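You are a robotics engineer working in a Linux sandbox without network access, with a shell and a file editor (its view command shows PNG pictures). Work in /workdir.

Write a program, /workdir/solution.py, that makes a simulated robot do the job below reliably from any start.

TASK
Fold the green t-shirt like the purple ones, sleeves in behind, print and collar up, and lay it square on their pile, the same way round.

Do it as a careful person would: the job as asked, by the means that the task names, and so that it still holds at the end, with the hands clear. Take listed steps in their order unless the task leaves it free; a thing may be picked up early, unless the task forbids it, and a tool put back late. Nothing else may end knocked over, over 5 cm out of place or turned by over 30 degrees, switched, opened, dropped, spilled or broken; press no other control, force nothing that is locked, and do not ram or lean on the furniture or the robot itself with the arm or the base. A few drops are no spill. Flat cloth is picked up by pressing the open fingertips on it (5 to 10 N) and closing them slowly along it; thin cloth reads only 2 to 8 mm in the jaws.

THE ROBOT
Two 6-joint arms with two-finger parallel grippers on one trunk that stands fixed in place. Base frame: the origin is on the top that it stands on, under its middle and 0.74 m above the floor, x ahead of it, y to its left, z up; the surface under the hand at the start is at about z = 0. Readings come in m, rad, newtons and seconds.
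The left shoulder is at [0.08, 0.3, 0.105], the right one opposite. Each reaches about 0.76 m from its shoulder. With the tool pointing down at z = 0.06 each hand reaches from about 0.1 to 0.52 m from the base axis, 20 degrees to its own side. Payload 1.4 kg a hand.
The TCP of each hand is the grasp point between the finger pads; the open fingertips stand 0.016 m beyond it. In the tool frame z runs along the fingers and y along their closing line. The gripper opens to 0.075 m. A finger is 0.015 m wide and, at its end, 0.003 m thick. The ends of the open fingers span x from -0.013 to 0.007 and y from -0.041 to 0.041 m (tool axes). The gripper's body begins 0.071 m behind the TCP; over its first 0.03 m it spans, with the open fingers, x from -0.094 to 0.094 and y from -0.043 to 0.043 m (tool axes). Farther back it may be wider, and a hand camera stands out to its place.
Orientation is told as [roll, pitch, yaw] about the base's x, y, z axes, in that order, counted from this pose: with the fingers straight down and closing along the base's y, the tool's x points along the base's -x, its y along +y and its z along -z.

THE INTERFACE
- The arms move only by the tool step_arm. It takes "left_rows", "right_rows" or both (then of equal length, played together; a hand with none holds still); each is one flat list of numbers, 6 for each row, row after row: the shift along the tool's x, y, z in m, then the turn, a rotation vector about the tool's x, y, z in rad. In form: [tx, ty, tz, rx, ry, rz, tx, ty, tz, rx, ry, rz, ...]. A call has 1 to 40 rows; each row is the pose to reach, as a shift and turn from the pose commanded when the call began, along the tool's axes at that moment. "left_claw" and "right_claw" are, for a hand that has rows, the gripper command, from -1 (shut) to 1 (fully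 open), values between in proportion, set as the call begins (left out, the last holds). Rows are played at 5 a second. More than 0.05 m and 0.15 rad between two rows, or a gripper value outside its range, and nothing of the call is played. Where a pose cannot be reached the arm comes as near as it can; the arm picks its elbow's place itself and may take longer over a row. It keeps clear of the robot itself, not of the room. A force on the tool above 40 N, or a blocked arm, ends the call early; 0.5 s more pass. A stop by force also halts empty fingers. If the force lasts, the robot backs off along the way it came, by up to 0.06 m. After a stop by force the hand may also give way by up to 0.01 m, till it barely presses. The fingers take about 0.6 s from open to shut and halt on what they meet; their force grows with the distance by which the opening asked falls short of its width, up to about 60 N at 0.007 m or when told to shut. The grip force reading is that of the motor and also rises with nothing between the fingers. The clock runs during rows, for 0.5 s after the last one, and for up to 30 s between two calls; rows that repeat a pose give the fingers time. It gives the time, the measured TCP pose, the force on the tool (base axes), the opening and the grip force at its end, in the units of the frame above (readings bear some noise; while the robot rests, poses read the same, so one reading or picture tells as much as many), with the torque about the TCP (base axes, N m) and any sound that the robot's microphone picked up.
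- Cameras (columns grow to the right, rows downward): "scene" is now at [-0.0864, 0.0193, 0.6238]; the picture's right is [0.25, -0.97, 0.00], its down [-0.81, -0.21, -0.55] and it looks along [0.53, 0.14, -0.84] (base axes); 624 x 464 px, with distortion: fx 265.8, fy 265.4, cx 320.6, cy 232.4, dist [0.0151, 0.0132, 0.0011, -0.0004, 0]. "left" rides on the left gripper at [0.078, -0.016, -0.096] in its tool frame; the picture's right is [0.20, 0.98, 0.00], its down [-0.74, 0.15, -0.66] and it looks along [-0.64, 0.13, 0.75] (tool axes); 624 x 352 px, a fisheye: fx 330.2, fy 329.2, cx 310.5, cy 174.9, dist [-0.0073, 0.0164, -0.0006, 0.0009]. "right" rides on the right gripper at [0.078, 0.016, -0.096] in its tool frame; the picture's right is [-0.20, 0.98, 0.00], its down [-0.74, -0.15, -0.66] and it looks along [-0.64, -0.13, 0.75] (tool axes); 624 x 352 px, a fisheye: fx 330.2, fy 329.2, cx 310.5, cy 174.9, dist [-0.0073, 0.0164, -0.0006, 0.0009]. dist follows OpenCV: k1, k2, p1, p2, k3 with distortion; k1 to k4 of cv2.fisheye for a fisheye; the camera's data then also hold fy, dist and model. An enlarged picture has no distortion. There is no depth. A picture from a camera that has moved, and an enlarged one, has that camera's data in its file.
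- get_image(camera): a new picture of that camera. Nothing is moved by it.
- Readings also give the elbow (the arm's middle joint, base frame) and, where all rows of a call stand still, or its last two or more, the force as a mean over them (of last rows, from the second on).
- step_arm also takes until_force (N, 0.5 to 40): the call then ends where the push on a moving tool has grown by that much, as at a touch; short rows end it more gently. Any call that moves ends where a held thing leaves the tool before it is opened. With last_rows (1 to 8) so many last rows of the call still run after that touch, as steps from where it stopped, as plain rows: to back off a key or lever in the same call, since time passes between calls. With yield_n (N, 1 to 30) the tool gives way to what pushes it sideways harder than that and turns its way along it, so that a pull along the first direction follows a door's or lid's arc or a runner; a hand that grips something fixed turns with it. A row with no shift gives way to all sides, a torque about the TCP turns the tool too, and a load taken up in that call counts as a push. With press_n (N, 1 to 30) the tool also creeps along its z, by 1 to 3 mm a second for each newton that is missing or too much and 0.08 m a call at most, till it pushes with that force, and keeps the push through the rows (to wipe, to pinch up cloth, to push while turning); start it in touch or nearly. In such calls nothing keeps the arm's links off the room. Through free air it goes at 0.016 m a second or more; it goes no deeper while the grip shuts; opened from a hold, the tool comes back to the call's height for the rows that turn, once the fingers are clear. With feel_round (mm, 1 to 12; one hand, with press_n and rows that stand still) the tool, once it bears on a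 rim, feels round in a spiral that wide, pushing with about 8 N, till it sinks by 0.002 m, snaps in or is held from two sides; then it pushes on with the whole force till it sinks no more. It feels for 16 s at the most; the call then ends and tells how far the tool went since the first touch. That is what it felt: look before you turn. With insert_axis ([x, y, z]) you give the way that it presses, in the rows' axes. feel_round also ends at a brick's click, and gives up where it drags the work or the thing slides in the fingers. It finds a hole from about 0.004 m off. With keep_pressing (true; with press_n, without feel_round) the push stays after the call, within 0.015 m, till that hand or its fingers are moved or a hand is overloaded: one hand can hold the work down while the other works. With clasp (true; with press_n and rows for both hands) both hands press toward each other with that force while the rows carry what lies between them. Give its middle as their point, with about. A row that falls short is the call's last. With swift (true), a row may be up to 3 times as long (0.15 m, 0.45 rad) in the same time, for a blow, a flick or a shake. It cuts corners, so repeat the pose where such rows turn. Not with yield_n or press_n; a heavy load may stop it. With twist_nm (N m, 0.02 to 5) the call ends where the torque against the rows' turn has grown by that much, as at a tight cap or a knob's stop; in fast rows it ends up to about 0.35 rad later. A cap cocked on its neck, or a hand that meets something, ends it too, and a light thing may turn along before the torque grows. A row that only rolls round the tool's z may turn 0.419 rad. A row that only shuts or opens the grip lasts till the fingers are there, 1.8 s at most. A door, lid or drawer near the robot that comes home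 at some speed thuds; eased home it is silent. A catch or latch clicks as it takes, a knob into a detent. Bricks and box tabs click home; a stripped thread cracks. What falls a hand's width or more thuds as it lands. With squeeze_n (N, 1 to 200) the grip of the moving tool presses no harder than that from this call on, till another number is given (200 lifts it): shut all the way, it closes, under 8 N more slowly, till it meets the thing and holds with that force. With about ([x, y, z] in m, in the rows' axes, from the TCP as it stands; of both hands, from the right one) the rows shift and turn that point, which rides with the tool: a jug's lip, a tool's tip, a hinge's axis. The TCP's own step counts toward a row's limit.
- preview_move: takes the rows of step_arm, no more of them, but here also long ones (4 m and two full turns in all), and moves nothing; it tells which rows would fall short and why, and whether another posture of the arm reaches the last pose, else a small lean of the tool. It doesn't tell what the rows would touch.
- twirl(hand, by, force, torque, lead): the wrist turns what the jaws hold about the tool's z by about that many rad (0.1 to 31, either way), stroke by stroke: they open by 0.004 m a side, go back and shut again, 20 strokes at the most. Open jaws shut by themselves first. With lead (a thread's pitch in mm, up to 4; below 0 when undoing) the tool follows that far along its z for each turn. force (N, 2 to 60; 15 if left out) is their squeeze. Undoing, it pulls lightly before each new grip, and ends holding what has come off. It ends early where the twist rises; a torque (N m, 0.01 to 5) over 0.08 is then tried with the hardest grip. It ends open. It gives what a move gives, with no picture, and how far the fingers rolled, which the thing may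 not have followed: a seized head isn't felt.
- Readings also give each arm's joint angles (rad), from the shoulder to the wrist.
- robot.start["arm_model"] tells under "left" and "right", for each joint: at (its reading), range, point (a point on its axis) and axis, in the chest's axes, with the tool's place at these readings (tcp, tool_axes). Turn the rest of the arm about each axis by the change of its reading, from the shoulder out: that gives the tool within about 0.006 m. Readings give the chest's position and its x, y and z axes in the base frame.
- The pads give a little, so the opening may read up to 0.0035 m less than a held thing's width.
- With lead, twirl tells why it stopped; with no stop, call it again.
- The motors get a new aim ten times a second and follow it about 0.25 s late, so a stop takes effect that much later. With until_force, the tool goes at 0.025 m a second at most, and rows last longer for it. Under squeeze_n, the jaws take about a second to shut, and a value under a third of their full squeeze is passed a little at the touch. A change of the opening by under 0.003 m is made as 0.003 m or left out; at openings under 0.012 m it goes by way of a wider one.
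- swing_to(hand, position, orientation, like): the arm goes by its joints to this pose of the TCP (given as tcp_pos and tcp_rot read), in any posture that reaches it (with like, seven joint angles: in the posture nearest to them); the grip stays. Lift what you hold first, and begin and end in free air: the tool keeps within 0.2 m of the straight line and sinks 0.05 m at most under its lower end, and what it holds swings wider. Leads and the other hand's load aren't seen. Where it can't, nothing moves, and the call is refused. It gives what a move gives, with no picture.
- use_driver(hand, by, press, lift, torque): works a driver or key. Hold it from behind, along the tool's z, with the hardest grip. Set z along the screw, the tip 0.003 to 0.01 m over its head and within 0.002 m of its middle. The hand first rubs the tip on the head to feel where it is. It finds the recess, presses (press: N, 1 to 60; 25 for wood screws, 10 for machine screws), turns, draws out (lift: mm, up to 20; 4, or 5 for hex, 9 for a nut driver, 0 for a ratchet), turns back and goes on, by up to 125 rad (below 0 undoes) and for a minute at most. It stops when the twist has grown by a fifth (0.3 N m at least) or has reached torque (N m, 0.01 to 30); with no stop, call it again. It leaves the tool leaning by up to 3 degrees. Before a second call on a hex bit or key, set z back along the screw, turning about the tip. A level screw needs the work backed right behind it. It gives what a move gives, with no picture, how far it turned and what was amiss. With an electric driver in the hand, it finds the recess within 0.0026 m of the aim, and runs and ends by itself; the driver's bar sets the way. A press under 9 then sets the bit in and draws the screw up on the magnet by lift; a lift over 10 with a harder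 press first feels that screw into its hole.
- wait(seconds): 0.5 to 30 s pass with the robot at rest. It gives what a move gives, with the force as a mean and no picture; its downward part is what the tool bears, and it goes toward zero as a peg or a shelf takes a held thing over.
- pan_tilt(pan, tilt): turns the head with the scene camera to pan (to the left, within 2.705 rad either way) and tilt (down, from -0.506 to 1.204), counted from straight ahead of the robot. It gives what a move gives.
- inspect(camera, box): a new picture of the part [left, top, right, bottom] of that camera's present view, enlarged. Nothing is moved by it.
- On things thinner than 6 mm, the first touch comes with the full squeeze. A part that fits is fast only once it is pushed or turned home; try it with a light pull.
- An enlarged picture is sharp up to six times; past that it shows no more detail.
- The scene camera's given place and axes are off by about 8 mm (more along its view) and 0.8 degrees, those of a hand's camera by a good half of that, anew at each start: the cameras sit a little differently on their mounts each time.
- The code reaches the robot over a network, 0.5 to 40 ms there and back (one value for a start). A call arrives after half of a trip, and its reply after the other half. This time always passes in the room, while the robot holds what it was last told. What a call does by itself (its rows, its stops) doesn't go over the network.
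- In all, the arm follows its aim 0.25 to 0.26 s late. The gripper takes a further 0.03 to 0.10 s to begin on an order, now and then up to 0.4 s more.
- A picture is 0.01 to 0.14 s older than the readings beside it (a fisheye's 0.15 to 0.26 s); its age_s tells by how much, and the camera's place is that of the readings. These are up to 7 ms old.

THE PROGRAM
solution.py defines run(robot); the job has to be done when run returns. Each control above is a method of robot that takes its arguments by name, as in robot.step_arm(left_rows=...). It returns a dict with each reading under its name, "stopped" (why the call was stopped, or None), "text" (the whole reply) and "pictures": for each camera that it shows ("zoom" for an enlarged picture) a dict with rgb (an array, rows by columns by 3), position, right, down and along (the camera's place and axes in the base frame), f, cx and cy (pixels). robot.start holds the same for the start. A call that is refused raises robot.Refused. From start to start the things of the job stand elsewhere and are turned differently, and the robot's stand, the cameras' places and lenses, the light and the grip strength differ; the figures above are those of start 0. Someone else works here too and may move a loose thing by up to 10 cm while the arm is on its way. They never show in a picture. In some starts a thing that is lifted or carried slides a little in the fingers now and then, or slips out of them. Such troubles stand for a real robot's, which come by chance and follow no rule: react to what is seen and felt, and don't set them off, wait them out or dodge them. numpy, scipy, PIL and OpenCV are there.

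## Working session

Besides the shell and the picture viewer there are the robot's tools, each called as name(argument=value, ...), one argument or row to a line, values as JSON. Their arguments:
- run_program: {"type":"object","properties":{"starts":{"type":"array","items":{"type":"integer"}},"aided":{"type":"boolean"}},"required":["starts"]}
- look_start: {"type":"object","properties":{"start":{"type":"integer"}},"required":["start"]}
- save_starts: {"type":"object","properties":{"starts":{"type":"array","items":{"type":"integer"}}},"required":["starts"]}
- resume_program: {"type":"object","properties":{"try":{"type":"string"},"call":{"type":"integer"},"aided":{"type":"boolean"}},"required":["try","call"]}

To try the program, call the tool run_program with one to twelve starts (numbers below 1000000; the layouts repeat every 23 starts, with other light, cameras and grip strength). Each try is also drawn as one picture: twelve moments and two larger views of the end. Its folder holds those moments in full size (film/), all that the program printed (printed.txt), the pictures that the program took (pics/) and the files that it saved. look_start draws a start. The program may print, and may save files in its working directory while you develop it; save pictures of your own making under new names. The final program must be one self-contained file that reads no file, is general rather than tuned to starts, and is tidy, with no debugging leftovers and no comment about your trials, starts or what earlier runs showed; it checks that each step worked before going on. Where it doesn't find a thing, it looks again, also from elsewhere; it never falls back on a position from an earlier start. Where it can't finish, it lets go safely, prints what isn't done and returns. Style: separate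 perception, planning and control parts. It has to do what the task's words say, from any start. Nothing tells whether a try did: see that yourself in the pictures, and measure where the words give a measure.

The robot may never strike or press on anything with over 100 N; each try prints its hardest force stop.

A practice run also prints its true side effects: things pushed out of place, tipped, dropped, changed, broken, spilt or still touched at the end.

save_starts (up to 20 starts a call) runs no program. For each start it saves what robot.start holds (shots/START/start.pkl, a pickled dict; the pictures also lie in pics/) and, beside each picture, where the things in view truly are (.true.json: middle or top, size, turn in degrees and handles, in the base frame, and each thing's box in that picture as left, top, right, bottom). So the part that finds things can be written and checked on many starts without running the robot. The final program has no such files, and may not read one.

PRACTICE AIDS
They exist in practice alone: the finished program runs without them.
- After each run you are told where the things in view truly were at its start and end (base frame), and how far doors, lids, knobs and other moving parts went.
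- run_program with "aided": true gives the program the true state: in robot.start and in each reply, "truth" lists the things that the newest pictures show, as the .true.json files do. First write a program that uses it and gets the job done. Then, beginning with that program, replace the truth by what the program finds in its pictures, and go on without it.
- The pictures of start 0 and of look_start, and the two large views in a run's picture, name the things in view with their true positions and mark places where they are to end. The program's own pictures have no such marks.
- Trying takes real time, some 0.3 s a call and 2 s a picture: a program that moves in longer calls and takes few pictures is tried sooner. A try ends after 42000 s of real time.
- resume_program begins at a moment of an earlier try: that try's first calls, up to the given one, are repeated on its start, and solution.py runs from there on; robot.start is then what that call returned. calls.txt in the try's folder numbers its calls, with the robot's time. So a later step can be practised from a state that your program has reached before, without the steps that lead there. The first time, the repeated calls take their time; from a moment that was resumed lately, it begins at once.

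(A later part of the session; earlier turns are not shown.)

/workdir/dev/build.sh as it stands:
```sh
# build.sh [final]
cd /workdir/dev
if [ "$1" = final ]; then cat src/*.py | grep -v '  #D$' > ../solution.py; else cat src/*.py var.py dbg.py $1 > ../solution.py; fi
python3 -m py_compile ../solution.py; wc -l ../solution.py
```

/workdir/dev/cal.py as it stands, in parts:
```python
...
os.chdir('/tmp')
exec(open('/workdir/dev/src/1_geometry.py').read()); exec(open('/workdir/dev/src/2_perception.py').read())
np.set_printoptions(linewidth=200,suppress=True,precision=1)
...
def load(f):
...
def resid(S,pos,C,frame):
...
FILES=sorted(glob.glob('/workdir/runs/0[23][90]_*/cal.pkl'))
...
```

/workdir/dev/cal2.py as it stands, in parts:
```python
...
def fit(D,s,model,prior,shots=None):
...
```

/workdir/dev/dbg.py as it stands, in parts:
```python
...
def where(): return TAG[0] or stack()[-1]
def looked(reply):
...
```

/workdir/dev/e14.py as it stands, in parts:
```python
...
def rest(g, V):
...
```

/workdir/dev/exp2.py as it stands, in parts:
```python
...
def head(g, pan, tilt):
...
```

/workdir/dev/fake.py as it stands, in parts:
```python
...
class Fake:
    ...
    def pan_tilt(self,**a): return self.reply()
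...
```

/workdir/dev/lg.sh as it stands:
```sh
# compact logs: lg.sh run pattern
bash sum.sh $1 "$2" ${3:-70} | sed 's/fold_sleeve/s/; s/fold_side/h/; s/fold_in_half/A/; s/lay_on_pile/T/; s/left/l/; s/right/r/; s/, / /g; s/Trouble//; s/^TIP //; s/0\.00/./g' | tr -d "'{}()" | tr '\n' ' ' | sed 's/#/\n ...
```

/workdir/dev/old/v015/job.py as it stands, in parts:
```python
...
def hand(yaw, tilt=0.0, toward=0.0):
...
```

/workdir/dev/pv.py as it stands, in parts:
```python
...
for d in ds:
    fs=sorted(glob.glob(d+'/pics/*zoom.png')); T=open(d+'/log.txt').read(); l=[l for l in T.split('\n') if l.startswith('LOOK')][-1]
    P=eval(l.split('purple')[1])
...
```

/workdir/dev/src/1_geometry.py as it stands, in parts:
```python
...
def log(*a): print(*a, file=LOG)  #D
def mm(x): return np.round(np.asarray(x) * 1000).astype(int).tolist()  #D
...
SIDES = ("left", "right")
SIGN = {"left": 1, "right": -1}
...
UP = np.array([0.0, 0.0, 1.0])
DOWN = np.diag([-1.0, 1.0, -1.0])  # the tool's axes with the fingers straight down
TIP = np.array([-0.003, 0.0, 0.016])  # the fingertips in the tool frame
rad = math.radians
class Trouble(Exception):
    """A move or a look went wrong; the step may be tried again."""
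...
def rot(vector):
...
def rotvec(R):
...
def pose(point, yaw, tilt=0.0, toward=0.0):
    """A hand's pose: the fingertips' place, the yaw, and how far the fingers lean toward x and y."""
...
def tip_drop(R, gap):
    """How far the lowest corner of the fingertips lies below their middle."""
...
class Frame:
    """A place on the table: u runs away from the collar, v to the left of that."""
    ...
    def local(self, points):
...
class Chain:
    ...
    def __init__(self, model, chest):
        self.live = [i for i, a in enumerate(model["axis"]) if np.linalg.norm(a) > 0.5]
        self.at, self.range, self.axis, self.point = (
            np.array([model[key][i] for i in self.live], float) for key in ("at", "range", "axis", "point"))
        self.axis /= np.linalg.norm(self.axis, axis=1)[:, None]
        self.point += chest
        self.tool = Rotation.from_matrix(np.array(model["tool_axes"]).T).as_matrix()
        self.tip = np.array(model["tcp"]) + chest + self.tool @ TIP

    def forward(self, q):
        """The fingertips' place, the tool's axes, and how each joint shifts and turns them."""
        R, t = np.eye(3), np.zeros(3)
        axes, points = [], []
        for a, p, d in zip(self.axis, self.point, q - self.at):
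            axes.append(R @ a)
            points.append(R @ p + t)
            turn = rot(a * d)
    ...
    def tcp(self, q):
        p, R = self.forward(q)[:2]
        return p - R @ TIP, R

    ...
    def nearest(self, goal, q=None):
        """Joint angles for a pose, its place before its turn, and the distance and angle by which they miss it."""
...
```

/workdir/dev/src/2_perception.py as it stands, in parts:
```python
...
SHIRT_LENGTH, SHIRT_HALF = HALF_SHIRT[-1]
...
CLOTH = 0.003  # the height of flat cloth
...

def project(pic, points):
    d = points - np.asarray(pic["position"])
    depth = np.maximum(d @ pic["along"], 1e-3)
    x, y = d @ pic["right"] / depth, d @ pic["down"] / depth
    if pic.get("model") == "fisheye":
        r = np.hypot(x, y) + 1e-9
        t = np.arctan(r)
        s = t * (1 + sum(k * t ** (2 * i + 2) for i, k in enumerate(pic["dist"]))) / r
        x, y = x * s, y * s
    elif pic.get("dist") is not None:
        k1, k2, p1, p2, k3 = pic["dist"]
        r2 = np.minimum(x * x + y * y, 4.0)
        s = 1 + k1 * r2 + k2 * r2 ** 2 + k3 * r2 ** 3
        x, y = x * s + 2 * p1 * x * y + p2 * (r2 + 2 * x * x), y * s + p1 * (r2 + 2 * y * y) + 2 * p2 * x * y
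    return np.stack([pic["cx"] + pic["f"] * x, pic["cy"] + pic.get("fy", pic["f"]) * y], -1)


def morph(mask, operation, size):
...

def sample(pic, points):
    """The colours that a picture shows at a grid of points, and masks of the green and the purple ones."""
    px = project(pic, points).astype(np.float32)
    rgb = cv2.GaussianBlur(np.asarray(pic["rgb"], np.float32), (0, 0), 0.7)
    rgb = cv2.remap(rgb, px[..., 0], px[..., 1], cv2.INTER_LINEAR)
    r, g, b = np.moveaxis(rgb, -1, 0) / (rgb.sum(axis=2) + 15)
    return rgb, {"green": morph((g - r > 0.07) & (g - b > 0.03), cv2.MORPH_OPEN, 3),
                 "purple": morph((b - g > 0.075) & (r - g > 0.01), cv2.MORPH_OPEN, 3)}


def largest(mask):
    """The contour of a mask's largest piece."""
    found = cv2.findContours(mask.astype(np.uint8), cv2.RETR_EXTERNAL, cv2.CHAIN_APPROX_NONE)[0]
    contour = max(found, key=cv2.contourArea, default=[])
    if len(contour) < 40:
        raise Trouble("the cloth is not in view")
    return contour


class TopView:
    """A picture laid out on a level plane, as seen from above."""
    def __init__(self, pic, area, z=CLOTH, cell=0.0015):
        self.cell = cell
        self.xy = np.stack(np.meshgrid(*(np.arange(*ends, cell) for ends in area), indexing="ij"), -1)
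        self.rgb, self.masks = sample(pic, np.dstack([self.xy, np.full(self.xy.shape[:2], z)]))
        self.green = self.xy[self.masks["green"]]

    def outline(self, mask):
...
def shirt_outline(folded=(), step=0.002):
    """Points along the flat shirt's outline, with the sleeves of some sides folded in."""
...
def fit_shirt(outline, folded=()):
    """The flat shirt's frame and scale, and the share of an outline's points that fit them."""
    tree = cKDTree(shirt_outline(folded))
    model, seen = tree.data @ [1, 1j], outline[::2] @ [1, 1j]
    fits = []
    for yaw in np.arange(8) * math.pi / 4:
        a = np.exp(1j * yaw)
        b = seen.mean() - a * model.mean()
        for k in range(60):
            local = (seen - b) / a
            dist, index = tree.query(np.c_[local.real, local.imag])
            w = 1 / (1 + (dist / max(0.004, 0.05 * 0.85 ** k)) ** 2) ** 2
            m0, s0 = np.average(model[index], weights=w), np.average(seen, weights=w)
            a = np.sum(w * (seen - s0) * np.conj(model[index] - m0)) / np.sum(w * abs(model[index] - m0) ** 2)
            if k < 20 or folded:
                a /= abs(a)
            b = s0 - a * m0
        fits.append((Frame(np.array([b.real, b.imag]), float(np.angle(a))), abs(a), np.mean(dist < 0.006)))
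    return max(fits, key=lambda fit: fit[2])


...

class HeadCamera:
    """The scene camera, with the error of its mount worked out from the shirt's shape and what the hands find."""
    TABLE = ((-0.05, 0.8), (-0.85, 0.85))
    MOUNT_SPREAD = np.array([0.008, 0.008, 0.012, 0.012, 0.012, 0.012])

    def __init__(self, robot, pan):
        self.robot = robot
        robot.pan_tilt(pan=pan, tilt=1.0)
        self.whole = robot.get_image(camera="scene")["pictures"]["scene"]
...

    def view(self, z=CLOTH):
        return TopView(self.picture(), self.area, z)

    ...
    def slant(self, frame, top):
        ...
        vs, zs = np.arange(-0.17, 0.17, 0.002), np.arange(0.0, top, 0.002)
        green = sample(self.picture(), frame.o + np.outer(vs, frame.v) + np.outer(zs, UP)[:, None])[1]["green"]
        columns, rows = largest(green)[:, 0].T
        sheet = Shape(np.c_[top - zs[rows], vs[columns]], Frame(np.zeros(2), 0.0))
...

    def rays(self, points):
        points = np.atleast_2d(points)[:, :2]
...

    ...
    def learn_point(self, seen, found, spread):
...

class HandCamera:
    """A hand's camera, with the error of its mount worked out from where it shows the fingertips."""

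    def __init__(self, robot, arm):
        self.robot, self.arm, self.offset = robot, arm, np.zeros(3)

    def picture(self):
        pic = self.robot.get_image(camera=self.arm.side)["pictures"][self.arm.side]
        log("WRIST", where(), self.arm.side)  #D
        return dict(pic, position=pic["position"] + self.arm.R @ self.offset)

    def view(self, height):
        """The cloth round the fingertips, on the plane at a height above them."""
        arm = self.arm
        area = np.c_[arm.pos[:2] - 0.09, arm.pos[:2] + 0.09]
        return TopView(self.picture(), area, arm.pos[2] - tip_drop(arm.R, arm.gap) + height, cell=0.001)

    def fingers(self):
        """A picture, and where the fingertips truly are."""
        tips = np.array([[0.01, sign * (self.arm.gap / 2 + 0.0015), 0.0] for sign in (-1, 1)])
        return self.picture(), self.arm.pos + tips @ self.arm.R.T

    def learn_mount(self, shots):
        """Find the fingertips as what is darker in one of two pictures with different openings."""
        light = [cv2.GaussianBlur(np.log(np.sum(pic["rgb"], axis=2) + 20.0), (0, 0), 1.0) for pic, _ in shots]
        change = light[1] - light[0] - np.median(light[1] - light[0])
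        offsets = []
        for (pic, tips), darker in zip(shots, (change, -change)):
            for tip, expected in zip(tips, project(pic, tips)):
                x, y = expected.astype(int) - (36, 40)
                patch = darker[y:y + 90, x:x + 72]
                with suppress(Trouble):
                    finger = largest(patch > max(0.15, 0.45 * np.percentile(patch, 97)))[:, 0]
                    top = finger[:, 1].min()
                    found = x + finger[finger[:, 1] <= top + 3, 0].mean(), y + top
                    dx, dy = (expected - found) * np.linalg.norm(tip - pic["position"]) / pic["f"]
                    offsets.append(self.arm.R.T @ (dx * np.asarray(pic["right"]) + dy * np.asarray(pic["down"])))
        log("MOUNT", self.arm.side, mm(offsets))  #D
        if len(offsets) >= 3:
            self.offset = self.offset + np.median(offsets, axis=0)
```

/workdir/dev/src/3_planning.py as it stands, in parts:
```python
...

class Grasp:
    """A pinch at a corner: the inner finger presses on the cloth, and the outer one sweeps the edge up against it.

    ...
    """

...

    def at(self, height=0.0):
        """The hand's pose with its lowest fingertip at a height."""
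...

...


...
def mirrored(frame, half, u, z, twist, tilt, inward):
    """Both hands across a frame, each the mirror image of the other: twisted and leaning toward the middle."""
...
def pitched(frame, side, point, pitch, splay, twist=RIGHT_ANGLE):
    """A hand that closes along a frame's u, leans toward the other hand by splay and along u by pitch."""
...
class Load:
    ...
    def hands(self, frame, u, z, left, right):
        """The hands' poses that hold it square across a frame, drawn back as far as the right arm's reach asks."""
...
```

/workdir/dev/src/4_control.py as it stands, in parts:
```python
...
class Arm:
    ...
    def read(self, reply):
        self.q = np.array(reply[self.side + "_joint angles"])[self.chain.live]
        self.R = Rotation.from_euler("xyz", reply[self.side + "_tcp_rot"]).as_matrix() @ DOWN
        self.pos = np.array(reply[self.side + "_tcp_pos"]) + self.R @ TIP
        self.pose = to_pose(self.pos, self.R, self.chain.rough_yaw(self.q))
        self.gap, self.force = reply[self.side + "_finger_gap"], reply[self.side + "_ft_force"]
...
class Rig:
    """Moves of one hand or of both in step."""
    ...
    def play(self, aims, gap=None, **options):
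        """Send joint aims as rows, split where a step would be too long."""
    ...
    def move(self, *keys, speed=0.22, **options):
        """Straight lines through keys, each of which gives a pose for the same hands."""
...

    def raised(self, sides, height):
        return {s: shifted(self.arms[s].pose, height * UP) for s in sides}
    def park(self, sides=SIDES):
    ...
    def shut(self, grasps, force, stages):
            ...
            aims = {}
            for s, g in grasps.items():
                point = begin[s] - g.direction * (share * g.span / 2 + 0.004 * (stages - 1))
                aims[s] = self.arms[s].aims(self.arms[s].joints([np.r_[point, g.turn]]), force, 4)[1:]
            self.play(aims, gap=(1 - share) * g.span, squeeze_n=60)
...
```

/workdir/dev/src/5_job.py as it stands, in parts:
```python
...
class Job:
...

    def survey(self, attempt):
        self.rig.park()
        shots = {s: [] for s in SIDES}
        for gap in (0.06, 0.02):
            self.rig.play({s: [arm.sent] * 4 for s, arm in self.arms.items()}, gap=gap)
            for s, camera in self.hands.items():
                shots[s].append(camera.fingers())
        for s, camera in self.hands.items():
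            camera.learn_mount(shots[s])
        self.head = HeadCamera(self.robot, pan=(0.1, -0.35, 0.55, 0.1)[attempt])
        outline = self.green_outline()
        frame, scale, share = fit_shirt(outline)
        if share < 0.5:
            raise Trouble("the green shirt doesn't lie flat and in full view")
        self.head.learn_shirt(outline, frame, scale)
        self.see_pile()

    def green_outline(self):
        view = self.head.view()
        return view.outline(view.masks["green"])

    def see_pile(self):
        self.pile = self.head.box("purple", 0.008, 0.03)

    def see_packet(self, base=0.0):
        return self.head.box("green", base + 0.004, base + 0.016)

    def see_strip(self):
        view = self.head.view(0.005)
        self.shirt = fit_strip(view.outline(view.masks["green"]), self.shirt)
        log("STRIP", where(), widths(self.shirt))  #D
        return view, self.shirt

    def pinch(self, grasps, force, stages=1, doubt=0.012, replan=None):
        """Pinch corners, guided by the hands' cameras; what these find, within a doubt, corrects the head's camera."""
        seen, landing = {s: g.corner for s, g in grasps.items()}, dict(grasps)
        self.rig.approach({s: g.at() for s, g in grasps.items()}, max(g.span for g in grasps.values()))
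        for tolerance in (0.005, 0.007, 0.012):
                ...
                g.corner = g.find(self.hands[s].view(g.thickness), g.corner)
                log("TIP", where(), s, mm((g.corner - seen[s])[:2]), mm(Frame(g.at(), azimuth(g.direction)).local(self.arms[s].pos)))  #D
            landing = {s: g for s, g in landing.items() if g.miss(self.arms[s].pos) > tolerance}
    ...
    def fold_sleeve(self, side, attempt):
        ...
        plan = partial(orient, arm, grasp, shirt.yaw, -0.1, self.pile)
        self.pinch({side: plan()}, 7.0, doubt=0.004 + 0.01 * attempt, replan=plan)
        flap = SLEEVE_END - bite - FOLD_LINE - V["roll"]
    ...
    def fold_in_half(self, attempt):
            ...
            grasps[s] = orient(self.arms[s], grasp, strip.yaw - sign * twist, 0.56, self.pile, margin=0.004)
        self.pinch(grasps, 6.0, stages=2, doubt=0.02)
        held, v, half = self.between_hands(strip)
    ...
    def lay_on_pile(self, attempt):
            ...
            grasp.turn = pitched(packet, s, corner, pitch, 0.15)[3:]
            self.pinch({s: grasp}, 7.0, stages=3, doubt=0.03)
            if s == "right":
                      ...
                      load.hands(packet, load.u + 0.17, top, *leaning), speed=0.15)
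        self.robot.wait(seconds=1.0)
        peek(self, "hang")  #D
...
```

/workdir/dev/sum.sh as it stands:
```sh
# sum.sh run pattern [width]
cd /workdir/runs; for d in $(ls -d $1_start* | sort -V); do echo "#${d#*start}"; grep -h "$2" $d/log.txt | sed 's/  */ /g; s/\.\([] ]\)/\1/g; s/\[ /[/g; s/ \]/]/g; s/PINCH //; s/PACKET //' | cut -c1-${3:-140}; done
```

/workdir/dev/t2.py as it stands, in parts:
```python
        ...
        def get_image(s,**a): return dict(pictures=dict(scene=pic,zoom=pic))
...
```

```bash
cd /workdir/dev; cat > cal3.py <<'E'
from cal2 import *
def mk(ch,extra=None):
    def model(S,x):
        dq=x[:6]+(extra(S,x[9:]) if extra else 0)
        p,R=ch.forward(S['q']+dq)[:2]; return p-S['fk'][0]+x[6:9], rotvec(R@S['fk'][1].T)
    return model
def grav(S):
    p,R,sh,tu=S['fk']; c=R@np.array([0.0,0,-0.13]); return -(sh+np.cross(tu,c))[:,2]
if __name__=='__main__':
  for f in FILES:
    D=load(f)
    print('fk-read', np.abs([S['fk'][0]-S['pos'] for S in D['shots']]).max(0)*1000)
    for s in SIDES:
      ch=D['chain'][s]; P=[0.01]*3+[0.06]*3+[0.02]*3
      for k,(m,p) in {'b':(mk(ch),P),'grav':(mk(ch,lambda S,x:x*grav(S)),P+[0.05]*6),'lash':(mk(ch,lambda S,x:x*np.tanh(grav(S)/0.005)),P+[0.01]*6),
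                      'lead':(mk(ch,lambda S,x:x*(S['sent']-S['q'])/0.015),P+[0.01]*6)}.items():
        x,med=fit(D,s,m,p)
        print(f[-10:-8],s[0],k,'%.2f'%med.mean(),*( [(x[:6]*1000).round().astype(int),(x[6:]*1000).round().astype(int)] if k=='b' else [(x[15:]*1000).round().astype(int)]))
E
time python3 cal3.py
```

```text
fk-read [0.5 0.6 0.7]
27 l b 0.79 [ 4  2 -2  3 -2 -2] [  6  -3  -3  58  17 -27  13   0  -5]
27 l grav 0.73 [  0 -13   2  61  27   6]
27 l lash 0.75 [ 0 -3  0  3  3  2]
27 l lead 0.54 [-8 -2 -1 -2 -2  0]
27 r b 0.67 [ 1  2  0 -6  0 -2] [ -1  -2  -3 -52 -14 -36 -14  -4   1]
27 r grav 0.63 [  0   8 -13   0  30  11]
27 r lash 0.67 [ 0 -1 -1  1  1  2]
27 r lead 0.54 [-5  0  0 -1 -3 -1]
fk-read [0.5 0.5 0.7]
28 l b 0.78 [ 8  1 -3 -5 -1 -2] [  3   2  -6 -58 -14   7 -15   6   2]
28 l grav 0.76 [  0  19 -32  16  23  11]
28 l lash 0.80 [ 0  1 -3  1  1  3]
28 l lead 0.66 [-7  0  0 -1 -3 -2]
28 r b 0.81 [ 7  1 -5 -9  6  6] [  2   0  -4 106 -10  38  25  -4  -7]
28 r grav 0.76 [ 0  3 -3 56 27  4]
28 r lash 0.80 [ 0 -1 -1  3  2  2]
28 r lead 0.63 [-8 -1 -1 -2 -1 -2]
fk-read [0.5 0.5 1. ]
31 l b 0.84 [ -2  -2  -3 -17  -4  -5] [13 -2  6 52  4 95 14  8 -2]
31 l grav 0.81 [ 0 -1  9 36 36  5]
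31 l lash 0.83 [ 0 -3  6  2  3  1]
31 l lead 0.67 [-7 -1  0 -1 -1 -2]
31 r b 0.85 [ -3   3  -5 -15   8   6] [ 5 -3 -4 38 -4 -3 10 -3 -5]
31 r grav 0.79 [ 0  6 -7 58 23 17]
31 r lash 0.84 [ 0 -2 -2  3  1  5]
31 r lead 0.63 [-6  0 -1 -2 -1 -2]
fk-read [0.5 0.8 0.8]
32 l b 0.79 [ -9   7   1 -10   2  -1] [  13    3   -1 -105   34  -15  -27    2    3]
32 l grav 0.77 [ 0  9 -4 11 21  8]
32 l lash 0.76 [0 1 0 2 1 1]
32 l lead 0.60 [-8  0  0  0 -3 -1]
32 r b 0.73 [ 9  3 -6 -7  4  2] [ 12  -3   2 -17  23 -32  -1  -1  -1]
32 r grav 0.72 [ 0  5  1 30 17 17]
32 r lash 0.74 [ 0 -2  2  1  0  3]
32 r lead 0.57 [-7  0 -1 -1 -1 -1]
fk-read [0.6 0.9 0.7]
35 l b 0.97 [-2  0 -3 -7  0  0] [  0  -8   0 104 -34 -18  22   7  -4]
35 l grav 0.87 [  0 -24  29  46  37  11]
35 l lash 0.84 [ 0 -6  4  4  4  3]
35 l lead 0.75 [-8 -3 -1 -1 -1 -1]
35 r b 0.73 [ 0  3  1 -9 -3 -3] [ 3 -3 -3 52 -2 21 12 -3 -6]
35 r grav 0.70 [  0   2 -19  41  21   7]
35 r lash 0.68 [ 0 -3  0  3  3  3]
35 r lead 0.49 [-8 -1 -1 -1 -2 -1]
real	2m33.640s
user	4m45.489s
sys	0m0.434s
```

```bash
cd /workdir/dev; cat > cal4.py <<'E'
from cal import *
import time
exec(open('/workdir/dev/src/3_planning.py').read())
def true(ch,q,x):
    p,R=ch.forward(q+x[:6])[:2]; return p+x[6:9],R
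def fit(D,s,shots=None,tip=True):
    ch=D['chain'][s]; AL=[S for S in D['shots'] if S['side']==s]; SS=[AL[i] for i in shots] if shots else AL
    S=AL[0]; cp=S['R'].T@(S['pic']['position']-S['pos']); cR=S['R'].T@S['C']; T=np.array([0.01,0,0]); d0=(T-cp-D['mount'][s])@cR; d0/=np.linalg.norm(d0); home=ch.forward(ch.at)[0]
    def res(S,x):
        p,R=true(ch,S['q'],x); return resid(S,p+R@(cp+x[9:12]),R@cR@rot(x[12:]),D['frame'])
    def f(x,c):
        r=np.concatenate([res(S,x) for S in SS if len(S['rays'])]); d=(T-cp-x[9:12])@cR@rot(x[12:]); d/=np.linalg.norm(d)
        y=x.copy(); y[6:9]=true(ch,ch.at,x)[0]-home
        return np.r_[0.2*np.sign(r)*c*np.sqrt(np.log1p((r/c)**2)),y/P,(d-d0)/0.005*tip]
    P=np.r_[0.02,0.005,0.005,[0.06]*3,0.012,0.012,0.004,[0.005]*3,[0.008]*3]; x=np.zeros(15)
    for c in (20,5,1.5): x=least_squares(f,x,args=(c,),x_scale=P,max_nfev=12).x
    return x
G=Frame(np.array([0.33,0]),0); PL=Frame(np.array([0.42,0.37]),0)
def tests(s):
    g=SIGN[s]; return [pose([0.18,g*0.26,0],0,-0.1),pose([0.56,g*0.17,0],0,0.3),mirrored(Frame(np.array([0.09,0]),0),0.09,0.02,0,rad(145),0.56,rad(145))[s],mirrored(G,0.09,0.22,0.02,rad(35),0.5,0.8)[s],
        pitched(G,s,G.at(-0.08,g*0.076),0.12,0.15),pitched(G,s,G.at(0.09,g*0.076,0.28),0.6,0.4),pitched(PL,s,PL.at(0.1,g*0.076,0.22),1.2,0.57-0.27*g),pitched(PL,s,PL.at(-0.09,g*0.076,0.06),0.67-0.17*g,0.48-0.36*g)]
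SUB=[None,[1,3,6,10],[1,3,4,6,8,10],[1,3,4,6,10,14],[1,3,4,6,8,10,13,14]]
if __name__=='__main__':
  for f in FILES:
    D=load(f)
    for s in SIDES:
        ch=D['chain'][s]; Q=[ch.nearest(p)[0] for p in tests(s)]; t0=time.time(); X=[fit(D,s,sub) for sub in SUB]; E=[np.array([true(ch,q,x)[0] for q in Q])*1000 for x in X]
        n=np.array([ch.forward(q)[0] for q in Q])*1000
        print(f[-10:-8],s[0],(X[0]*1000).round().astype(int),'raw',np.linalg.norm(n-E[0],axis=1).round(),*[np.abs(e-E[0]).max(0) for e in E[1:]])
E
time OMP_NUM_THREADS=1 python3 cal4.py
```

```text
27 l [  7   0   0  54  18 -25  12   0  -1   5   2   1   0  -2  -3] raw [ 7.  5. 14.  7. 13. 11. 15.  9.] [2.5 2.5 1.7] [1.8 1.7 1.1] [1.1 2.1 0.7] [2.1 1.9 1. ]
27 r [  0  -1  -1 -54 -12 -35 -13  -4   3   2   3   2  -7   1  -2] raw [ 1.  6. 14.  9. 12. 15. 23. 21.] [1.7 0.6 0.3] [1.6 1.  0.4] [1.9 2.2 1.1] [1.8 1.8 0.3]
28 l [  5   1  -1 -60 -14   9 -15   7   4   8   0  -1  -6   1  -2] raw [ 1.  7. 14. 11. 14. 16. 20. 16.] [2.4 3.7 1.6] [1.6 2.9 0.8] [2.1 3.2 1.2] [2.2 2.9 0.4]
28 r [  1   0   0 104  -9  34  25  -4  -4   7   2  -3 -12   6   6] raw [ 8. 10. 28. 14. 26. 25. 36. 35.] [1.8 3.5 3.9] [1.1 0.8 1.6] [1.1 3.8 2.8] [1.  2.1 1. ]
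31 l [ 17   0   1  56   4  96  15   9  -1  -1  -3  -1 -20   0  -4] raw [ 8.  3. 25.  7. 19. 16. 19. 10.] [4.1 4.9 3.7] [0.9 1.9 0.9] [2.  4.  1.9] [1.5 2.9 0.5]
31 r [  4   0   0  33  -3  -5   9  -4  -1  -3   3  -3 -17   7   6] raw [ 5.  4. 11.  5. 10.  9. 11. 11.] [1.5 2.8 3. ] [0.5 0.7 1.5] [2.  3.3 1.8] [1.2 2.1 0.7]
32 l [  17    1    0 -103   36  -12  -26    4    5   -7    7    3  -15    2   -1] raw [ 3. 11. 21. 15. 21. 26. 30. 25.] [1.5 0.8 1.1] [1.2 0.7 1. ] [1.6 1.9 1.5] [1.1 2.  1.3]
32 r [  9  -1  -1 -14  22 -34  -3  -1   1   9   3  -3  -9   3   1] raw [4. 3. 3. 3. 4. 5. 9. 8.] [2.3 4.4 3.7] [0.9 1.7 1.5] [1.1 3.  1.8] [1.2 2.  0.5]
35 l [  4  -2   0 102 -32 -15  23   7  -1  -1  -2  -1  -9   1  -1] raw [10.  8. 26. 11. 24. 21. 24. 17.] [2.5 1.2 0.4] [2.3 1.1 0.4] [1.8 1.6 0.5] [0.7 1.3 0.7]
35 r [  5  -2  -1  49  -1  21  12  -4  -3   1   4   3 -11  -5  -3] raw [ 5.  4. 15.  6. 13. 12. 15. 15.] [1.6 1.1 2. ] [1.4 0.5 0.8] [0.7 2.  1.5] [0.8 1.3 0.3]
real	0m43.829s
user	0m43.590s
sys	0m0.224s
```

```bash
cd /workdir/dev; cp -r src old/src027; python3 - <<'E'
import re
def sub(f,a,b):
    s=open(f).read(); assert s.count(a)==1,(f,a,s.count(a)); open(f,'w').write(s.replace(a,b))
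def cut(f,a,b,new):
    s=open(f).read(); i=s.index(a); j=s.index(b,i) if b else len(s); open(f,'w').write(s[:i]+new+s[j:])
open('ed.py','w').write('''def sub(f,a,b):
    s=open(f).read(); assert s.count(a)==1,(f,a,s.count(a)); open(f,'w').write(s.replace(a,b))
def cut(f,a,b,new):
    s=open(f).read(); i=s.index(a); j=s.index(b,i) if b else len(s); open(f,'w').write(s[:i]+new+s[j:])
G,P,L,C,J=['/workdir/dev/src/'+n+'.py' for n in ('1_geometry','2_perception','3_planning','4_control','5_job')]
''')
G,P,L,C,J=['src/'+n+'.py' for n in ('1_geometry','2_perception','3_planning','4_control','5_job')]
sub(G,'''        self.tip = np.array(model["tcp"]) + chest + self.tool @ TIP

    def forward(self, q):
        """The fingertips' place, the tool's axes, and how each joint shifts and turns them."""
        R, t = np.eye(3), np.zeros(3)
        axes, points = [], []
        for a, p, d in zip(self.axis, self.point, q - self.at):''','''        self.tip = np.array(model["tcp"]) + chest + self.tool @ TIP
        self.error = np.zeros(9)  # of the six joints' readings, and of the arm's place

    def forward(self, q, error=None):
        """The fingertips' place, the tool's axes, and how each joint shifts and turns them."""
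        error = self.error if error is None else error
        R, t = np.eye(3), error[6:]
        axes, points = [], []
        for a, p, d in zip(self.axis, self.point, q + error[:6] - self.at):''')
sub(G,'''        p, R = self.forward(q)[:2]
''','''        """The pose that the robot itself takes its tool to have."""
        p, R = self.forward(q, np.zeros(9))[:2]
''')
cut(P,'class HeadCamera:','    def view(self, z=CLOTH):','''class ShirtGauge:
    """The flat shirt as a pattern by which cameras are calibrated."""

    def __init__(self):
        self.tree = cKDTree(shirt_outline(step=0.0005))
        along = np.roll(self.tree.data, -1, 0) - self.tree.data
        self.normals = along[:, ::-1] * [1, -1] / np.linalg.norm(along, axis=1)[:, None]

    def misfit(self, frame, rays, position, axes):
        """By how many of their standard errors a camera's rays miss the edge of the shirt that lies in a frame."""
        rays = rays @ axes.T
        drop = np.maximum(-rays[:, 2], 0.05)
        distance = (position[2] - CLOTH) / drop
        uv = frame.local(position + rays * distance[:, None])
        miss, index = self.tree.query(uv)
        normals = self.normals[index]
        glance = np.hypot(1, np.sum(normals * frame.local(frame.o + rays), axis=1) / drop)
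        outward = np.sign(np.sum((uv - self.tree.data[index]) * normals, axis=1))
        return outward * miss / np.hypot(0.001, 0.003 * distance * glance)


def calibrate(misfit, spread):
    """The errors, of known spreads, that best explain a set of measurements of which some are wrong."""
    def residuals(x, scale):
        r = misfit(x * spread)
        return np.r_[0.2 * scale * np.sign(r) * np.sqrt(np.log1p((r / scale) ** 2)), x]

    x = np.zeros(len(spread))
    for scale in (20.0, 5.0, 1.5):
        x = least_squares(residuals, x, args=(scale,), max_nfev=12).x
    log("CAL", mm(x * spread), "%.2f" % np.median(np.abs(misfit(x * spread))))  #D
    if np.median(np.abs(misfit(x * spread))) > 1.8:
        raise Trouble("the views of the green shirt don't agree")
    return x * spread


class HeadCamera:
    """The scene camera, with the error of its mount worked out from the shirt's shape."""
    TABLE = ((-0.05, 0.8), (-0.85, 0.85))
    SPREAD = np.r_[0.008, 0.008, 0.012, [0.012] * 3, 0.05, 0.05, 0.1]  # of its place and turn, and of the shirt's

    def __init__(self, robot, pan):
        self.robot, self.error = robot, np.zeros(6)
        robot.pan_tilt(pan=pan, tilt=1.0)
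        self.whole = robot.get_image(camera="scene")["pictures"]["scene"]
        view = TopView(self.whole, self.TABLE, cell=0.003)
        cloth = np.vstack([view.outline(mask) for mask in view.masks.values()])
        self.area = np.c_[cloth.min(axis=0) - 0.1, cloth.max(axis=0) + 0.1]

    def picture(self):
        """An enlarged picture of the work area, with the camera's data corrected."""
        px = project(self.whole, np.array([[x, y, 0] for x in self.area[0] for y in self.area[1]]))
        px = np.clip(px, 0, np.array(self.whole["rgb"].shape[1::-1]) - 1)
        reply = self.robot.inspect(camera="scene", box=[int(v) for v in np.r_[px.min(axis=0), px.max(axis=0)]])
        looked(reply)  #D
        pic = reply["pictures"]["zoom"]
        return placed(pic, pic["position"] + self.error[:3], rot(self.error[3:]) @ axes_of(pic))

    def learn(self, gauge, frame):
        pic = self.picture()
        rays = edge_rays(pic)
        self.error = calibrate(lambda x: gauge.misfit(Frame(frame.at(*x[6:8]), frame.yaw + x[8]), rays,
                                                      pic["position"] + x[:3], rot(x[3:6]) @ axes_of(pic)), self.SPREAD)[:6]
        log("EYE", self.error.round(5).tolist())  #D

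''')
cut(P,'    def rays(self, points):',None,'''
class HandCamera:
    """A hand's camera; its views of the fingertips and of the flat shirt give its own errors and those of its arm."""
    # of the joints' readings, of the fingertips' place at the start, and of the camera's place and turn
    SPREAD = np.r_[0.02, 0.005, 0.005, [0.06] * 3, 0.012, 0.012, 0.004, [0.005] * 3, [0.008] * 3]

    def __init__(self, robot, arm):
        self.robot, self.arm = robot, arm
        pic = robot.start["pictures"][arm.side]
        self.place, self.axes, self.error = (pic["position"] - arm.pos) @ arm.R, arm.R.T @ axes_of(pic), np.zeros(6)

    def riding(self, tip, R, error):
        """The camera's place and axes for a pose of the hand."""
        return tip + R @ (self.place + error[:3]), R @ self.axes @ rot(error[3:])

    def picture(self):
        arm = self.arm
        pic = self.robot.get_image(camera=arm.side)["pictures"][arm.side]
        log("WRIST", where(), arm.side)  #D
        return dict(placed(pic, *self.riding(arm.pos, arm.R, self.error)), q=arm.q, gap=arm.gap)

    def view(self, height):
        """The cloth round the fingertips, on the plane at a height above them."""
        arm = self.arm
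        area = np.c_[arm.pos[:2] - 0.09, arm.pos[:2] + 0.09]
        return TopView(self.picture(), area, arm.pos[2] - tip_drop(arm.R, arm.gap) + height, cell=0.001)

    def pixels(self, pic, points, error):
        """Where a picture shows points that ride with the hand."""
        return project(placed(pic, *self.riding(np.zeros(3), np.eye(3), error)), points)

    def fingertips(self, pics):
        """The fingertips in the hand's axes and as pixels: what is darker in one of two pictures with different openings."""
        light = [cv2.GaussianBlur(np.log(np.sum(pic["rgb"], axis=2) + 20.0), (0, 0), 1.0) for pic in pics]
        change = light[1] - light[0] - np.median(light[1] - light[0])
        found = []
        for pic, darker in zip(pics, (change, -change)):
            for sign in (-1, 1):
                tip = np.array([0.01, sign * (pic["gap"] / 2 + 0.0015), 0.0])
                x, y = self.pixels(pic, tip, np.zeros(6)).astype(int) - (36, 40)
                patch = darker[y:y + 90, x:x + 72]
                with suppress(Trouble):
                    finger = largest(patch > max(0.15, 0.45 * np.percentile(patch, 97)))[:, 0]
                    top = finger[:, 1].min()
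                    found.append(np.r_[tip, x + finger[finger[:, 1] <= top + 3, 0].mean(), y + top])
        return np.split(np.reshape(found, (-1, 5)), [3], axis=1)

    def learn(self, gauge, frame, finger_pics, shirt_pics):
        chain, (tips, px) = self.arm.chain, self.fingertips(finger_pics)
        views = [(pic["q"], edge_rays(pic)) for pic in shirt_pics]

        def arm_error(x):
            return np.r_[x[:6], x[6:9] + chain.tip - chain.forward(chain.at, np.r_[x[:6], 0, 0, 0])[0]]

        def misfit(x):
            error = arm_error(x)
            edges = [gauge.misfit(frame, rays, *self.riding(*chain.forward(q, error)[:2], x[9:])) for q, rays in views]
            return np.concatenate(edges + [(self.pixels(finger_pics[0], tips, x[9:]) - px).ravel() / 2] * 10)

        x = calibrate(misfit, self.SPREAD)
        chain.error, self.error = arm_error(x), x[9:]


''')
sub(P,'''def project(pic, points):''','''def axes_of(pic):
    return np.c_[pic["right"], pic["down"], pic["along"]]


def placed(pic, position, axes):
    return dict(pic, position=position, right=axes[:, 0], down=axes[:, 1], along=axes[:, 2])


def fisheye_gain(pic, angle):
    return 1 + sum(k * angle ** (2 * i + 2) for i, k in enumerate(pic["dist"]))


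def project(pic, points):''')
sub(P,'''        t = np.arctan(r)
        s = t * (1 + sum(k * t ** (2 * i + 2) for i, k in enumerate(pic["dist"]))) / r
''','''        s = np.arctan(r) * fisheye_gain(pic, np.arctan(r)) / r
''')
cut(P,'def sample(pic, points):','def largest','''def colour_masks(rgb):
    r, g, b = np.moveaxis(rgb, -1, 0) / (rgb.sum(axis=2) + 15)
    return {"green": morph((g - r > 0.07) & (g - b > 0.03), cv2.MORPH_OPEN, 3),
            "purple": morph((b - g > 0.075) & (r - g > 0.01), cv2.MORPH_OPEN, 3)}


def smoothed(pic):
    return cv2.GaussianBlur(np.asarray(pic["rgb"], np.float32), (0, 0), 0.7)


def sample(pic, points):
    """The colours that a picture shows at a grid of points."""
    px = project(pic, points).astype(np.float32)
    return cv2.remap(smoothed(pic), px[..., 0], px[..., 1], cv2.INTER_LINEAR)


def edge_rays(pic):
    """Rays, in a fisheye's or an undistorted camera's axes, to the green cloth's edge where no dark finger hides it."""
    rgb = smoothed(pic)
    green, light = colour_masks(rgb)["green"], rgb.sum(axis=2)
    if not green.any():
        raise Trouble("the green shirt is not in view")
    hidden = morph(morph((light < 0.75 * np.median(light[green])) & ~green, cv2.MORPH_OPEN, 5), cv2.MORPH_DILATE, 15)
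    hidden = np.pad(hidden[3:-3, 3:-3], 3, constant_values=True)
    px = np.vstack(cv2.findContours(green.astype(np.uint8), cv2.RETR_EXTERNAL, cv2.CHAIN_APPROX_NONE)[0])[:, 0]
    xy = (px[~hidden[px[:, 1], px[:, 0]]][::8] - (pic["cx"], pic["cy"])) / (pic["f"], pic.get("fy", pic["f"]))
    r = np.linalg.norm(xy, axis=1, keepdims=True) + 1e-9
    angle = np.arctan(r)
    for _ in range(6 * (pic.get("model") == "fisheye")):
        angle = r / fisheye_gain(pic, angle)
    return np.c_[xy / r * np.sin(angle), np.cos(angle)]


''')
sub(P,'''        self.rgb, self.masks = sample(pic, np.dstack([self.xy, np.full(self.xy.shape[:2], z)]))
''','''        self.rgb = sample(pic, np.dstack([self.xy, np.full(self.xy.shape[:2], z)]))
        self.masks = colour_masks(self.rgb)
''')
sub(P,'green = sample(self.picture(), frame.o + np.outer(vs, frame.v) + np.outer(zs, UP)[:, None])[1]["green"]','green = colour_masks(sample(self.picture(), frame.o + np.outer(vs, frame.v) + np.outer(zs, UP)[:, None]))["green"]')
sub(C,'''        self.R = Rotation.from_euler("xyz", reply[self.side + "_tcp_rot"]).as_matrix() @ DOWN
        self.pos = np.array(reply[self.side + "_tcp_pos"]) + self.R @ TIP
''','''        self.pos, self.R = self.chain.forward(self.q)[:2]
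''')
sub(C,'''    def raised(self, sides, height):''','''    def rest(self, seconds=0.5):
        reply = self.robot.wait(seconds=seconds)
        for arm in self.arms.values():
            arm.read(reply)

    def raised(self, sides, height):''')
sub(L,'''class Grasp:''','''def viewpoints(shirt, side):
    """Poses of very different turns from which a hand's camera sees the flat shirt's edge."""
    sign = SIGN[side]
    return [pose(shirt.at(u, sign * v, z), shirt.yaw + sign * rad(yaw), tilt, shirt.yaw + sign * rad(toward))
            for u, v, z, yaw, tilt, toward in ((0.13, 0.3, 0.16, -45, 0.1, -45), (0.11, -0.02, 0.1, 10, 0.0, 0),
                                               (0.13, 0.08, 0.08, -90, 0.15, -60), (0.21, 0.15, 0.2, -90, 0.3, 90),
                                               (0.39, 0.07, 0.08, -150, 0.3, -30), (0.31, 0.2, 0.24, -90, 0.5, 0))]


class Grasp:''')
cut(J,'    def survey','    def green_outline','''    def survey(self, attempt):
        """Find the shirts, and calibrate the cameras and the arms on the flat one."""
        self.rig.park()
        gauge, fingers = ShirtGauge(), {s: [] for s in SIDES}
        self.head = HeadCamera(self.robot, pan=(0.1, -0.35, 0.55, 0.1)[attempt])
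        self.head.learn(gauge, self.see_shirt())
        shirt = self.see_shirt()
        for gap in (0.02, 0.06):
            self.rig.play({s: [arm.sent] * 4 for s, arm in self.arms.items()}, gap=gap)
            for s, camera in self.hands.items():
                fingers[s].append(camera.picture())
        for s, camera in self.hands.items():
            pics = []
            for p in viewpoints(shirt, s):
                self.rig.move({s: p}, gap=Rig.WIDEST)
                self.rig.rest()
                pics.append(camera.picture())
            self.rig.park([s])
            camera.learn(gauge, shirt, fingers[s], pics)
        self.rig.rest()
        log("ERRS", {s: (self.arms[s].chain.error.round(5).tolist(), c.error.round(5).tolist()) for s, c in self.hands.items()})  #D
        self.see_shirt()
        if max(np.linalg.norm(self.shirt.at(u, 0) - shirt.at(u, 0)) for u in (0, SHIRT_LENGTH)) > 0.004:
            raise Trouble("the green shirt was moved while the hands looked at it")
        self.see_pile()

    def see_shirt(self):
        self.shirt, share = fit_shirt(self.green_outline(), self.folded)
        log("SHIRT", mm(self.shirt.o), "%.1f" % math.degrees(self.shirt.yaw), share)  #D
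        if share < 0.5:
            raise Trouble("the green shirt doesn't lie flat and in full view")
        return self.shirt

''')
sub(P,'float(np.angle(a))), abs(a), np.mean(dist < 0.006)))\n    return max(fits, key=lambda fit: fit[2])','float(np.angle(a))), np.mean(dist < 0.006)))\n    return max(fits, key=lambda fit: fit[1])')
sub(P,"The flat shirt's frame and scale, and the share of an outline's points that fit them.","The flat shirt's frame, and the share of an outline's points that fit it.")
sub(J,'''stages=1, doubt=0.012, replan=None):
        """Pinch corners, guided by the hands' cameras; what these find, within a doubt, corrects the head's camera."""
        seen, landing = {s: g.corner for s, g in grasps.items()}, dict(grasps)
''','''stages=1, replan=None):
        """Pinch corners, guided by the hands' cameras."""
        landing = dict(grasps)
        seen = {s: g.corner for s, g in grasps.items()}  #D
''')
sub(J,'''                for s, g in grasps.items():
                    self.head.learn_point(seen[s], g.corner, doubt)
''','')
sub(J,'.local(self.arms[s].pos)))  #D','.local(self.arms[s].pos)), "z", mm(self.arms[s].pos[2] - tip_drop(self.arms[s].R, self.arms[s].gap)))  #D')
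s=open(J).read(); s=s.replace(' doubt=0.004 + 0.01 * attempt,','').replace(', doubt=0.02','').replace(', doubt=0.03','').replace('self.robot.wait(seconds=1.0)','self.rig.rest(1.0)'); open(J,'w').write(s)
E
cat > var.py <<'E'
V = dict(roll=0.012, slant=0.015, over=0.006, abite=0.029, ataut=0.005, az=0.105, short=0.027, past=0.01, bsweep=0.025,
         tbite=0.044, tv=0.076, taut=0.003, far=0.105, near=0.11, peek="lifted hang", dip=0.12)
def variant(k): return dict()
E
bash build.sh
```

```text
1152 ../solution.py
```

run_program(
  starts=[28],
  aided=true,
)

```text
start 28: the program ran to its end; ended at 265 s after 214 calls; force stops 0; side effects: none; picture: runs/031_start28/film.png
truly, at the start (base frame, m): green t-shirt middle [0.325, 0.017, 0.002], its own corners (two of the hem, then the upper outer ends) [[0.585, 0.199, 0.002], [0.584, -0.166, 0.003], [0.197, -0.257, 0.003], [0.198, 0.292, 0.003]], the middle of its top edge [0.101, 0.018, 0.002], 100% lying open; folded purple t-shirt middle [0.461, 0.394, 0.031], turned 88.0 degrees; folded purple t-shirt middle [0.455, 0.388, 0.01], turned 86.0 degrees
truly, at the end (base frame, m): green t-shirt middle [0.491, 0.399, 0.058], its own corners (two of the hem, then the upper outer ends) [[0.475, 0.506, 0.022], [0.388, 0.442, 0.061], [0.481, 0.409, 0.056], [0.498, 0.266, 0.001]], the middle of its top edge [0.37, 0.389, 0.043], 26% lying open; folded purple t-shirt middle [0.458, 0.393, 0.031], turned 88.0 degrees; folded purple t-shirt middle [0.453, 0.387, 0.01], turned 86.0 degrees
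Not done: square it on the pile (its corners lie up to 6.3 cm off the pile's, and cloth sticks out by 2.6 cm).
```

```bash
cd /workdir/dev; bash lg.sh 031 "^CAL\|^TIP\|^PINCH\|^FAIL\|^LIFTED\|^SLANT\|^RESULT\|^BOX\|^SHIRT\|^SPAN\|^LAID\|^HANG" 120; python3 tv.py 3 0.01 0.03,0.65,-0.3,0.55 0.5 031:fold_in_half#0,turn_round#0,turn_round,lifted,hang,check_result
```

```text
#28 SHIRT [113 22 0] -0.7 1.0 CAL [0 0 7 0 -3 0 4 0 -1] 0.31 SHIRT [118 22 0] -0.6 1.0 FAIL 0 a hand fell short of its place SHIRT [115 17 0] -0.8 1.0 CAL [0 0 7 0 -2 0 3 1 -1] 0.28 SHIRT [119 18 0] -0.7 1.0 CAL [15 0 -1 -62 -16 7 22 -1 2 8 0 0 -7 -1 -2] 0.58 CAL [1 1 1 99 -8 45 16 -3 1 6 2 -2 -12 11 9] 0.68 SHIRT [119 18 0] -0.7 1.0 BOX purple [482 396] yaw -4.4 [235 208] out 10 logo [57 -2] SHIRT [119 18 0] -0.7 s r [2 -2] [-1 -4] z -1 s [.23] moved [13] BOX purple [482 396] yaw -4.4 [235 209] out 10 logo [59 -2] SHIRT [117 12 0] -0.5 s l [-1 2] [-1 1] z 1 s [.27] moved [12] BOX purple [482 396] yaw -4.4 [235 209] out 10 logo [57 -2] h r [3 1] [-1 -6] z -1 h [.36] moved [10] h l [-1 1] [1 3] z 2 h [.52] moved [13] A l [5 0] [2 4] z 3 A r [6 -4] [2 -8] z 4 A [.45 .28] moved [19 19] SPAN [24 1 78] LAID [-34 2 82] BOX green [492 15] yaw 174.4 [216 214] out 17 logo [37 -7] BOX green [492 15] yaw 174.5 [216 214] out 16 logo [37 -7] BOX green [347 2] yaw -96.6 [228 217] out 12 logo [46 8] BOX green [330 -2] yaw -3.2 [236 212] out 7 logo [57 4] BOX purple [482 396] yaw -4.4 [235 209] out 10 logo [57 -3] BOX green [330 -2] yaw -3.2 [236 212] out 7 logo [57 3] T r [-2 -9] [2 -9] z 3 T [.41] moved [20] T l [-4 -4] [-2 -7] z 4 T [.63] moved [25] SPAN [-60 1 82] LIFTED [78 79] HANG [244 236 232] [138 76 130 82] HANG [260 250 240] [134 94 126 102] SLANT 143 77 BOX green [508 390] yaw -16.5 [225 267] out 26 logo [42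 28] RESULT [27 -4] -12.1 [225 267] off 63 out 26 FAIL 0 NotDone"its corners lie up to 6.3 cm off the piles and cloth sticks out by 2.6 cm" 
```

View /workdir/pics/m.png

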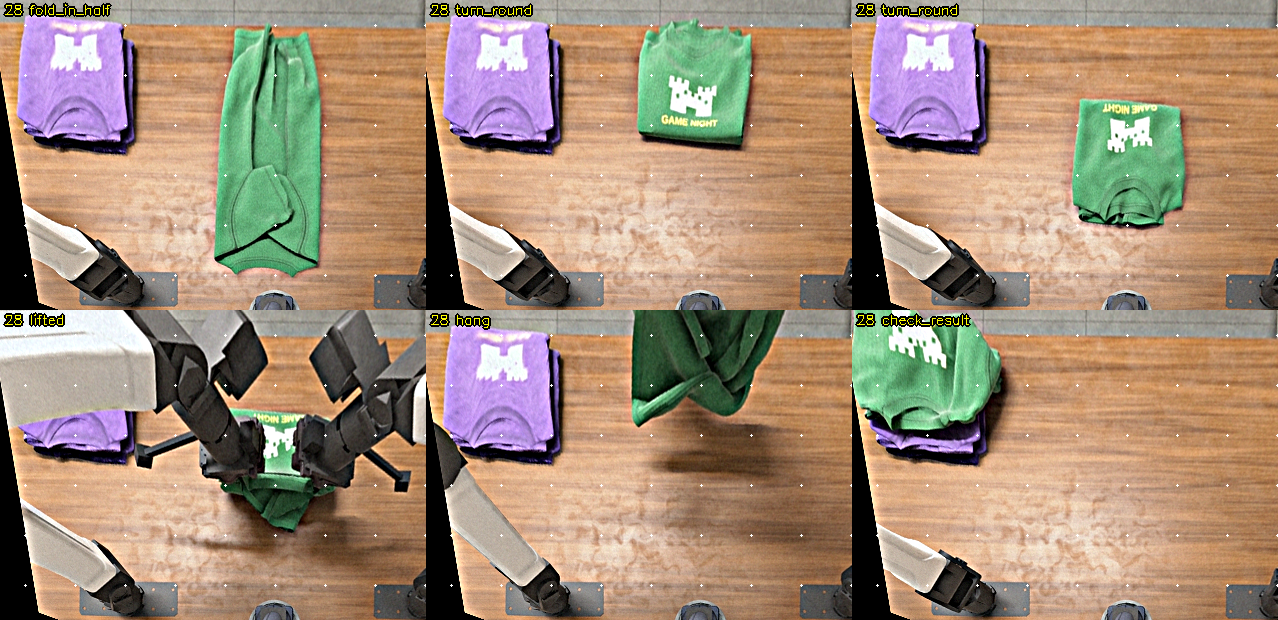

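```bash
cd /workdir/dev; grep -B3 "^FAIL 0 Trouble" ../runs/031*/log.txt | cut -c1-260; cat wt.py; python3 tv.py 3 0.02 0.15,0.5,-0.17,0.17 1.2 031:lay_on_pile#0,lifted; cp ../pics/m.png /tmp/a.png; ls ../runs/031*/pics | tail -14; ls ../runs/031*/film
```

```text
WRIST survey left
WRIST survey right
  survey survey t=9.6  | l [265, 363, 164] F [5.3, 1.5, 4.4] gap 0.0747 left hand out of reach, approached as far as the arm can: row 11 (row 11: joint 4 at its end (1 is at the shoulder); short by 0.015 m and 0.122 rad)
FAIL 0 Trouble('a hand fell short of its place')
"""wrist montage by tag: wt.py cols run/starts:tag:idx,idx"""
import sys,glob,os
from per0 import *
cols=int(sys.argv[1]); ims=[]
for a in sys.argv[2:]:
    run,tag,sel=a.split(':'); r,_,sts=run.partition('/')
    for st in (sts.split(',') if sts else sorted((d.split('start')[-1] for d in glob.glob('/workdir/runs/%s_*'%r)),key=int)):
        d='/workdir/runs/%s_start%s/'%(r,st)
        fs=[f for f in sorted(glob.glob(d+'pics/*.png')) if f.endswith(('left.png','right.png')) and not os.path.basename(f).startswith('000')]
        fs=[f for f,l in zip(fs,[l for l in open(d+'log.txt') if l.startswith('WRIST')]) if l.split()[1].startswith(tag)]
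        for x in sel.split(','):
            if int(x)>=len(fs) or -int(x)>len(fs): continue
            f=fs[int(x)]; im=cv2.imread(f)[70:250,155:475].copy()
            t=st+' '+os.path.basename(f)[:5]; cv2.putText(im,t,(4,16),0,0.5,(0,0,0),3); cv2.putText(im,t,(4,16),0,0.5,(0,255,255),1); ims.append(im)
while len(ims)%cols: ims.append(np.zeros_like(ims[0]))
cv2.imwrite('/workdir/pics/m.png',np.vstack([np.hstack(ims[i:i+cols]) for i in range(0,len(ims),cols)]))
218_left.json
218_left.png
223_zoom.json
223_zoom.png
224_zoom.json
224_zoom.png
228_zoom.json
228_zoom.png
229_zoom.json
229_zoom.png
231_zoom.json
231_zoom.png
240_zoom.json
240_zoom.png
00_0s.png
01_16s.png
02_31s.png
03_52s.png
04_71s.png
05_91s.png
06_111s.png
07_131s.png
08_160s.png
09_191s.png
10_229s.png
11_265s.png
```

```bash
cd /workdir/dev; cat > zv.py <<'E'
"""raw zoom crops round a 3D point: zv.py cols px half run/starts:tag[#n]@x,y,z ..."""
import sys,glob,math
from per0 import *
cols,W,half=int(sys.argv[1]),int(sys.argv[2]),float(sys.argv[3]); ims=[]
for a in sys.argv[4:]:
    run,_,sel=a.partition(':'); r,_,sts=run.partition('/')
    ds=sorted(glob.glob('/workdir/runs/%s_*'%r),key=lambda d:(len(d),d))
    if sts: ds=[x for s in sts.split(',') for x in ds if x.split('start')[-1]==s]
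    for d in ds:
        fs=sorted(glob.glob(d+'/pics/*zoom.png')); tags=[l[5:].split(' own')[0].strip() for l in open(d+'/log.txt') if l.startswith('LOOK')]
        for x in sel.split(';'):
            x,_,c=x.partition('@'); x,_,n=x.partition('#'); m=[f for f,t in zip(fs,tags) if t==x]
            try: pic=load(m[int(n or -1)])
            except IndexError: ims.append(np.zeros((W,W,3),np.uint8)); continue
            c=np.array(eval(c))-pic['position']; w=c/np.linalg.norm(c); e=np.cross(w,[0,0,1.]); e/=np.linalg.norm(e); dn=np.cross(w,e)
            t=np.linspace(-half,half,W); X=c+t[None,:,None]*e+t[:,None,None]*dn; z=X@pic['along']
            im=cv2.remap(np.asarray(pic['rgb'],np.uint8),(pic['cx']+pic['f']*(X@pic['right'])/z).astype('f4'),(pic['cy']+pic['f']*(X@pic['down'])/z).astype('f4'),1)[...,::-1].copy()
            im=np.clip(im+1.0*(im.astype(float)-cv2.GaussianBlur(im,(0,0),5)),0,255).astype(np.uint8)
            t=d.split('start')[-1]+' '+x; cv2.putText(im,t,(4,14),0,0.45,(0,0,0),3); cv2.putText(im,t,(4,14),0,0.45,(0,255,255),1); ims.append(im)
while len(ims)%cols: ims.append(np.zeros_like(ims[0]))
cv2.imwrite('/workdir/pics/m.png',np.vstack([np.hstack(ims[i:i+cols]) for i in range(0,len(ims),cols)]))
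E
python3 zv.py 3 420 0.17 "031:lay_on_pile#0@0.31,0,0;lifted@0.28,0,0.03;hang@0.42,0,0.15"
```

```text
(no output)
```

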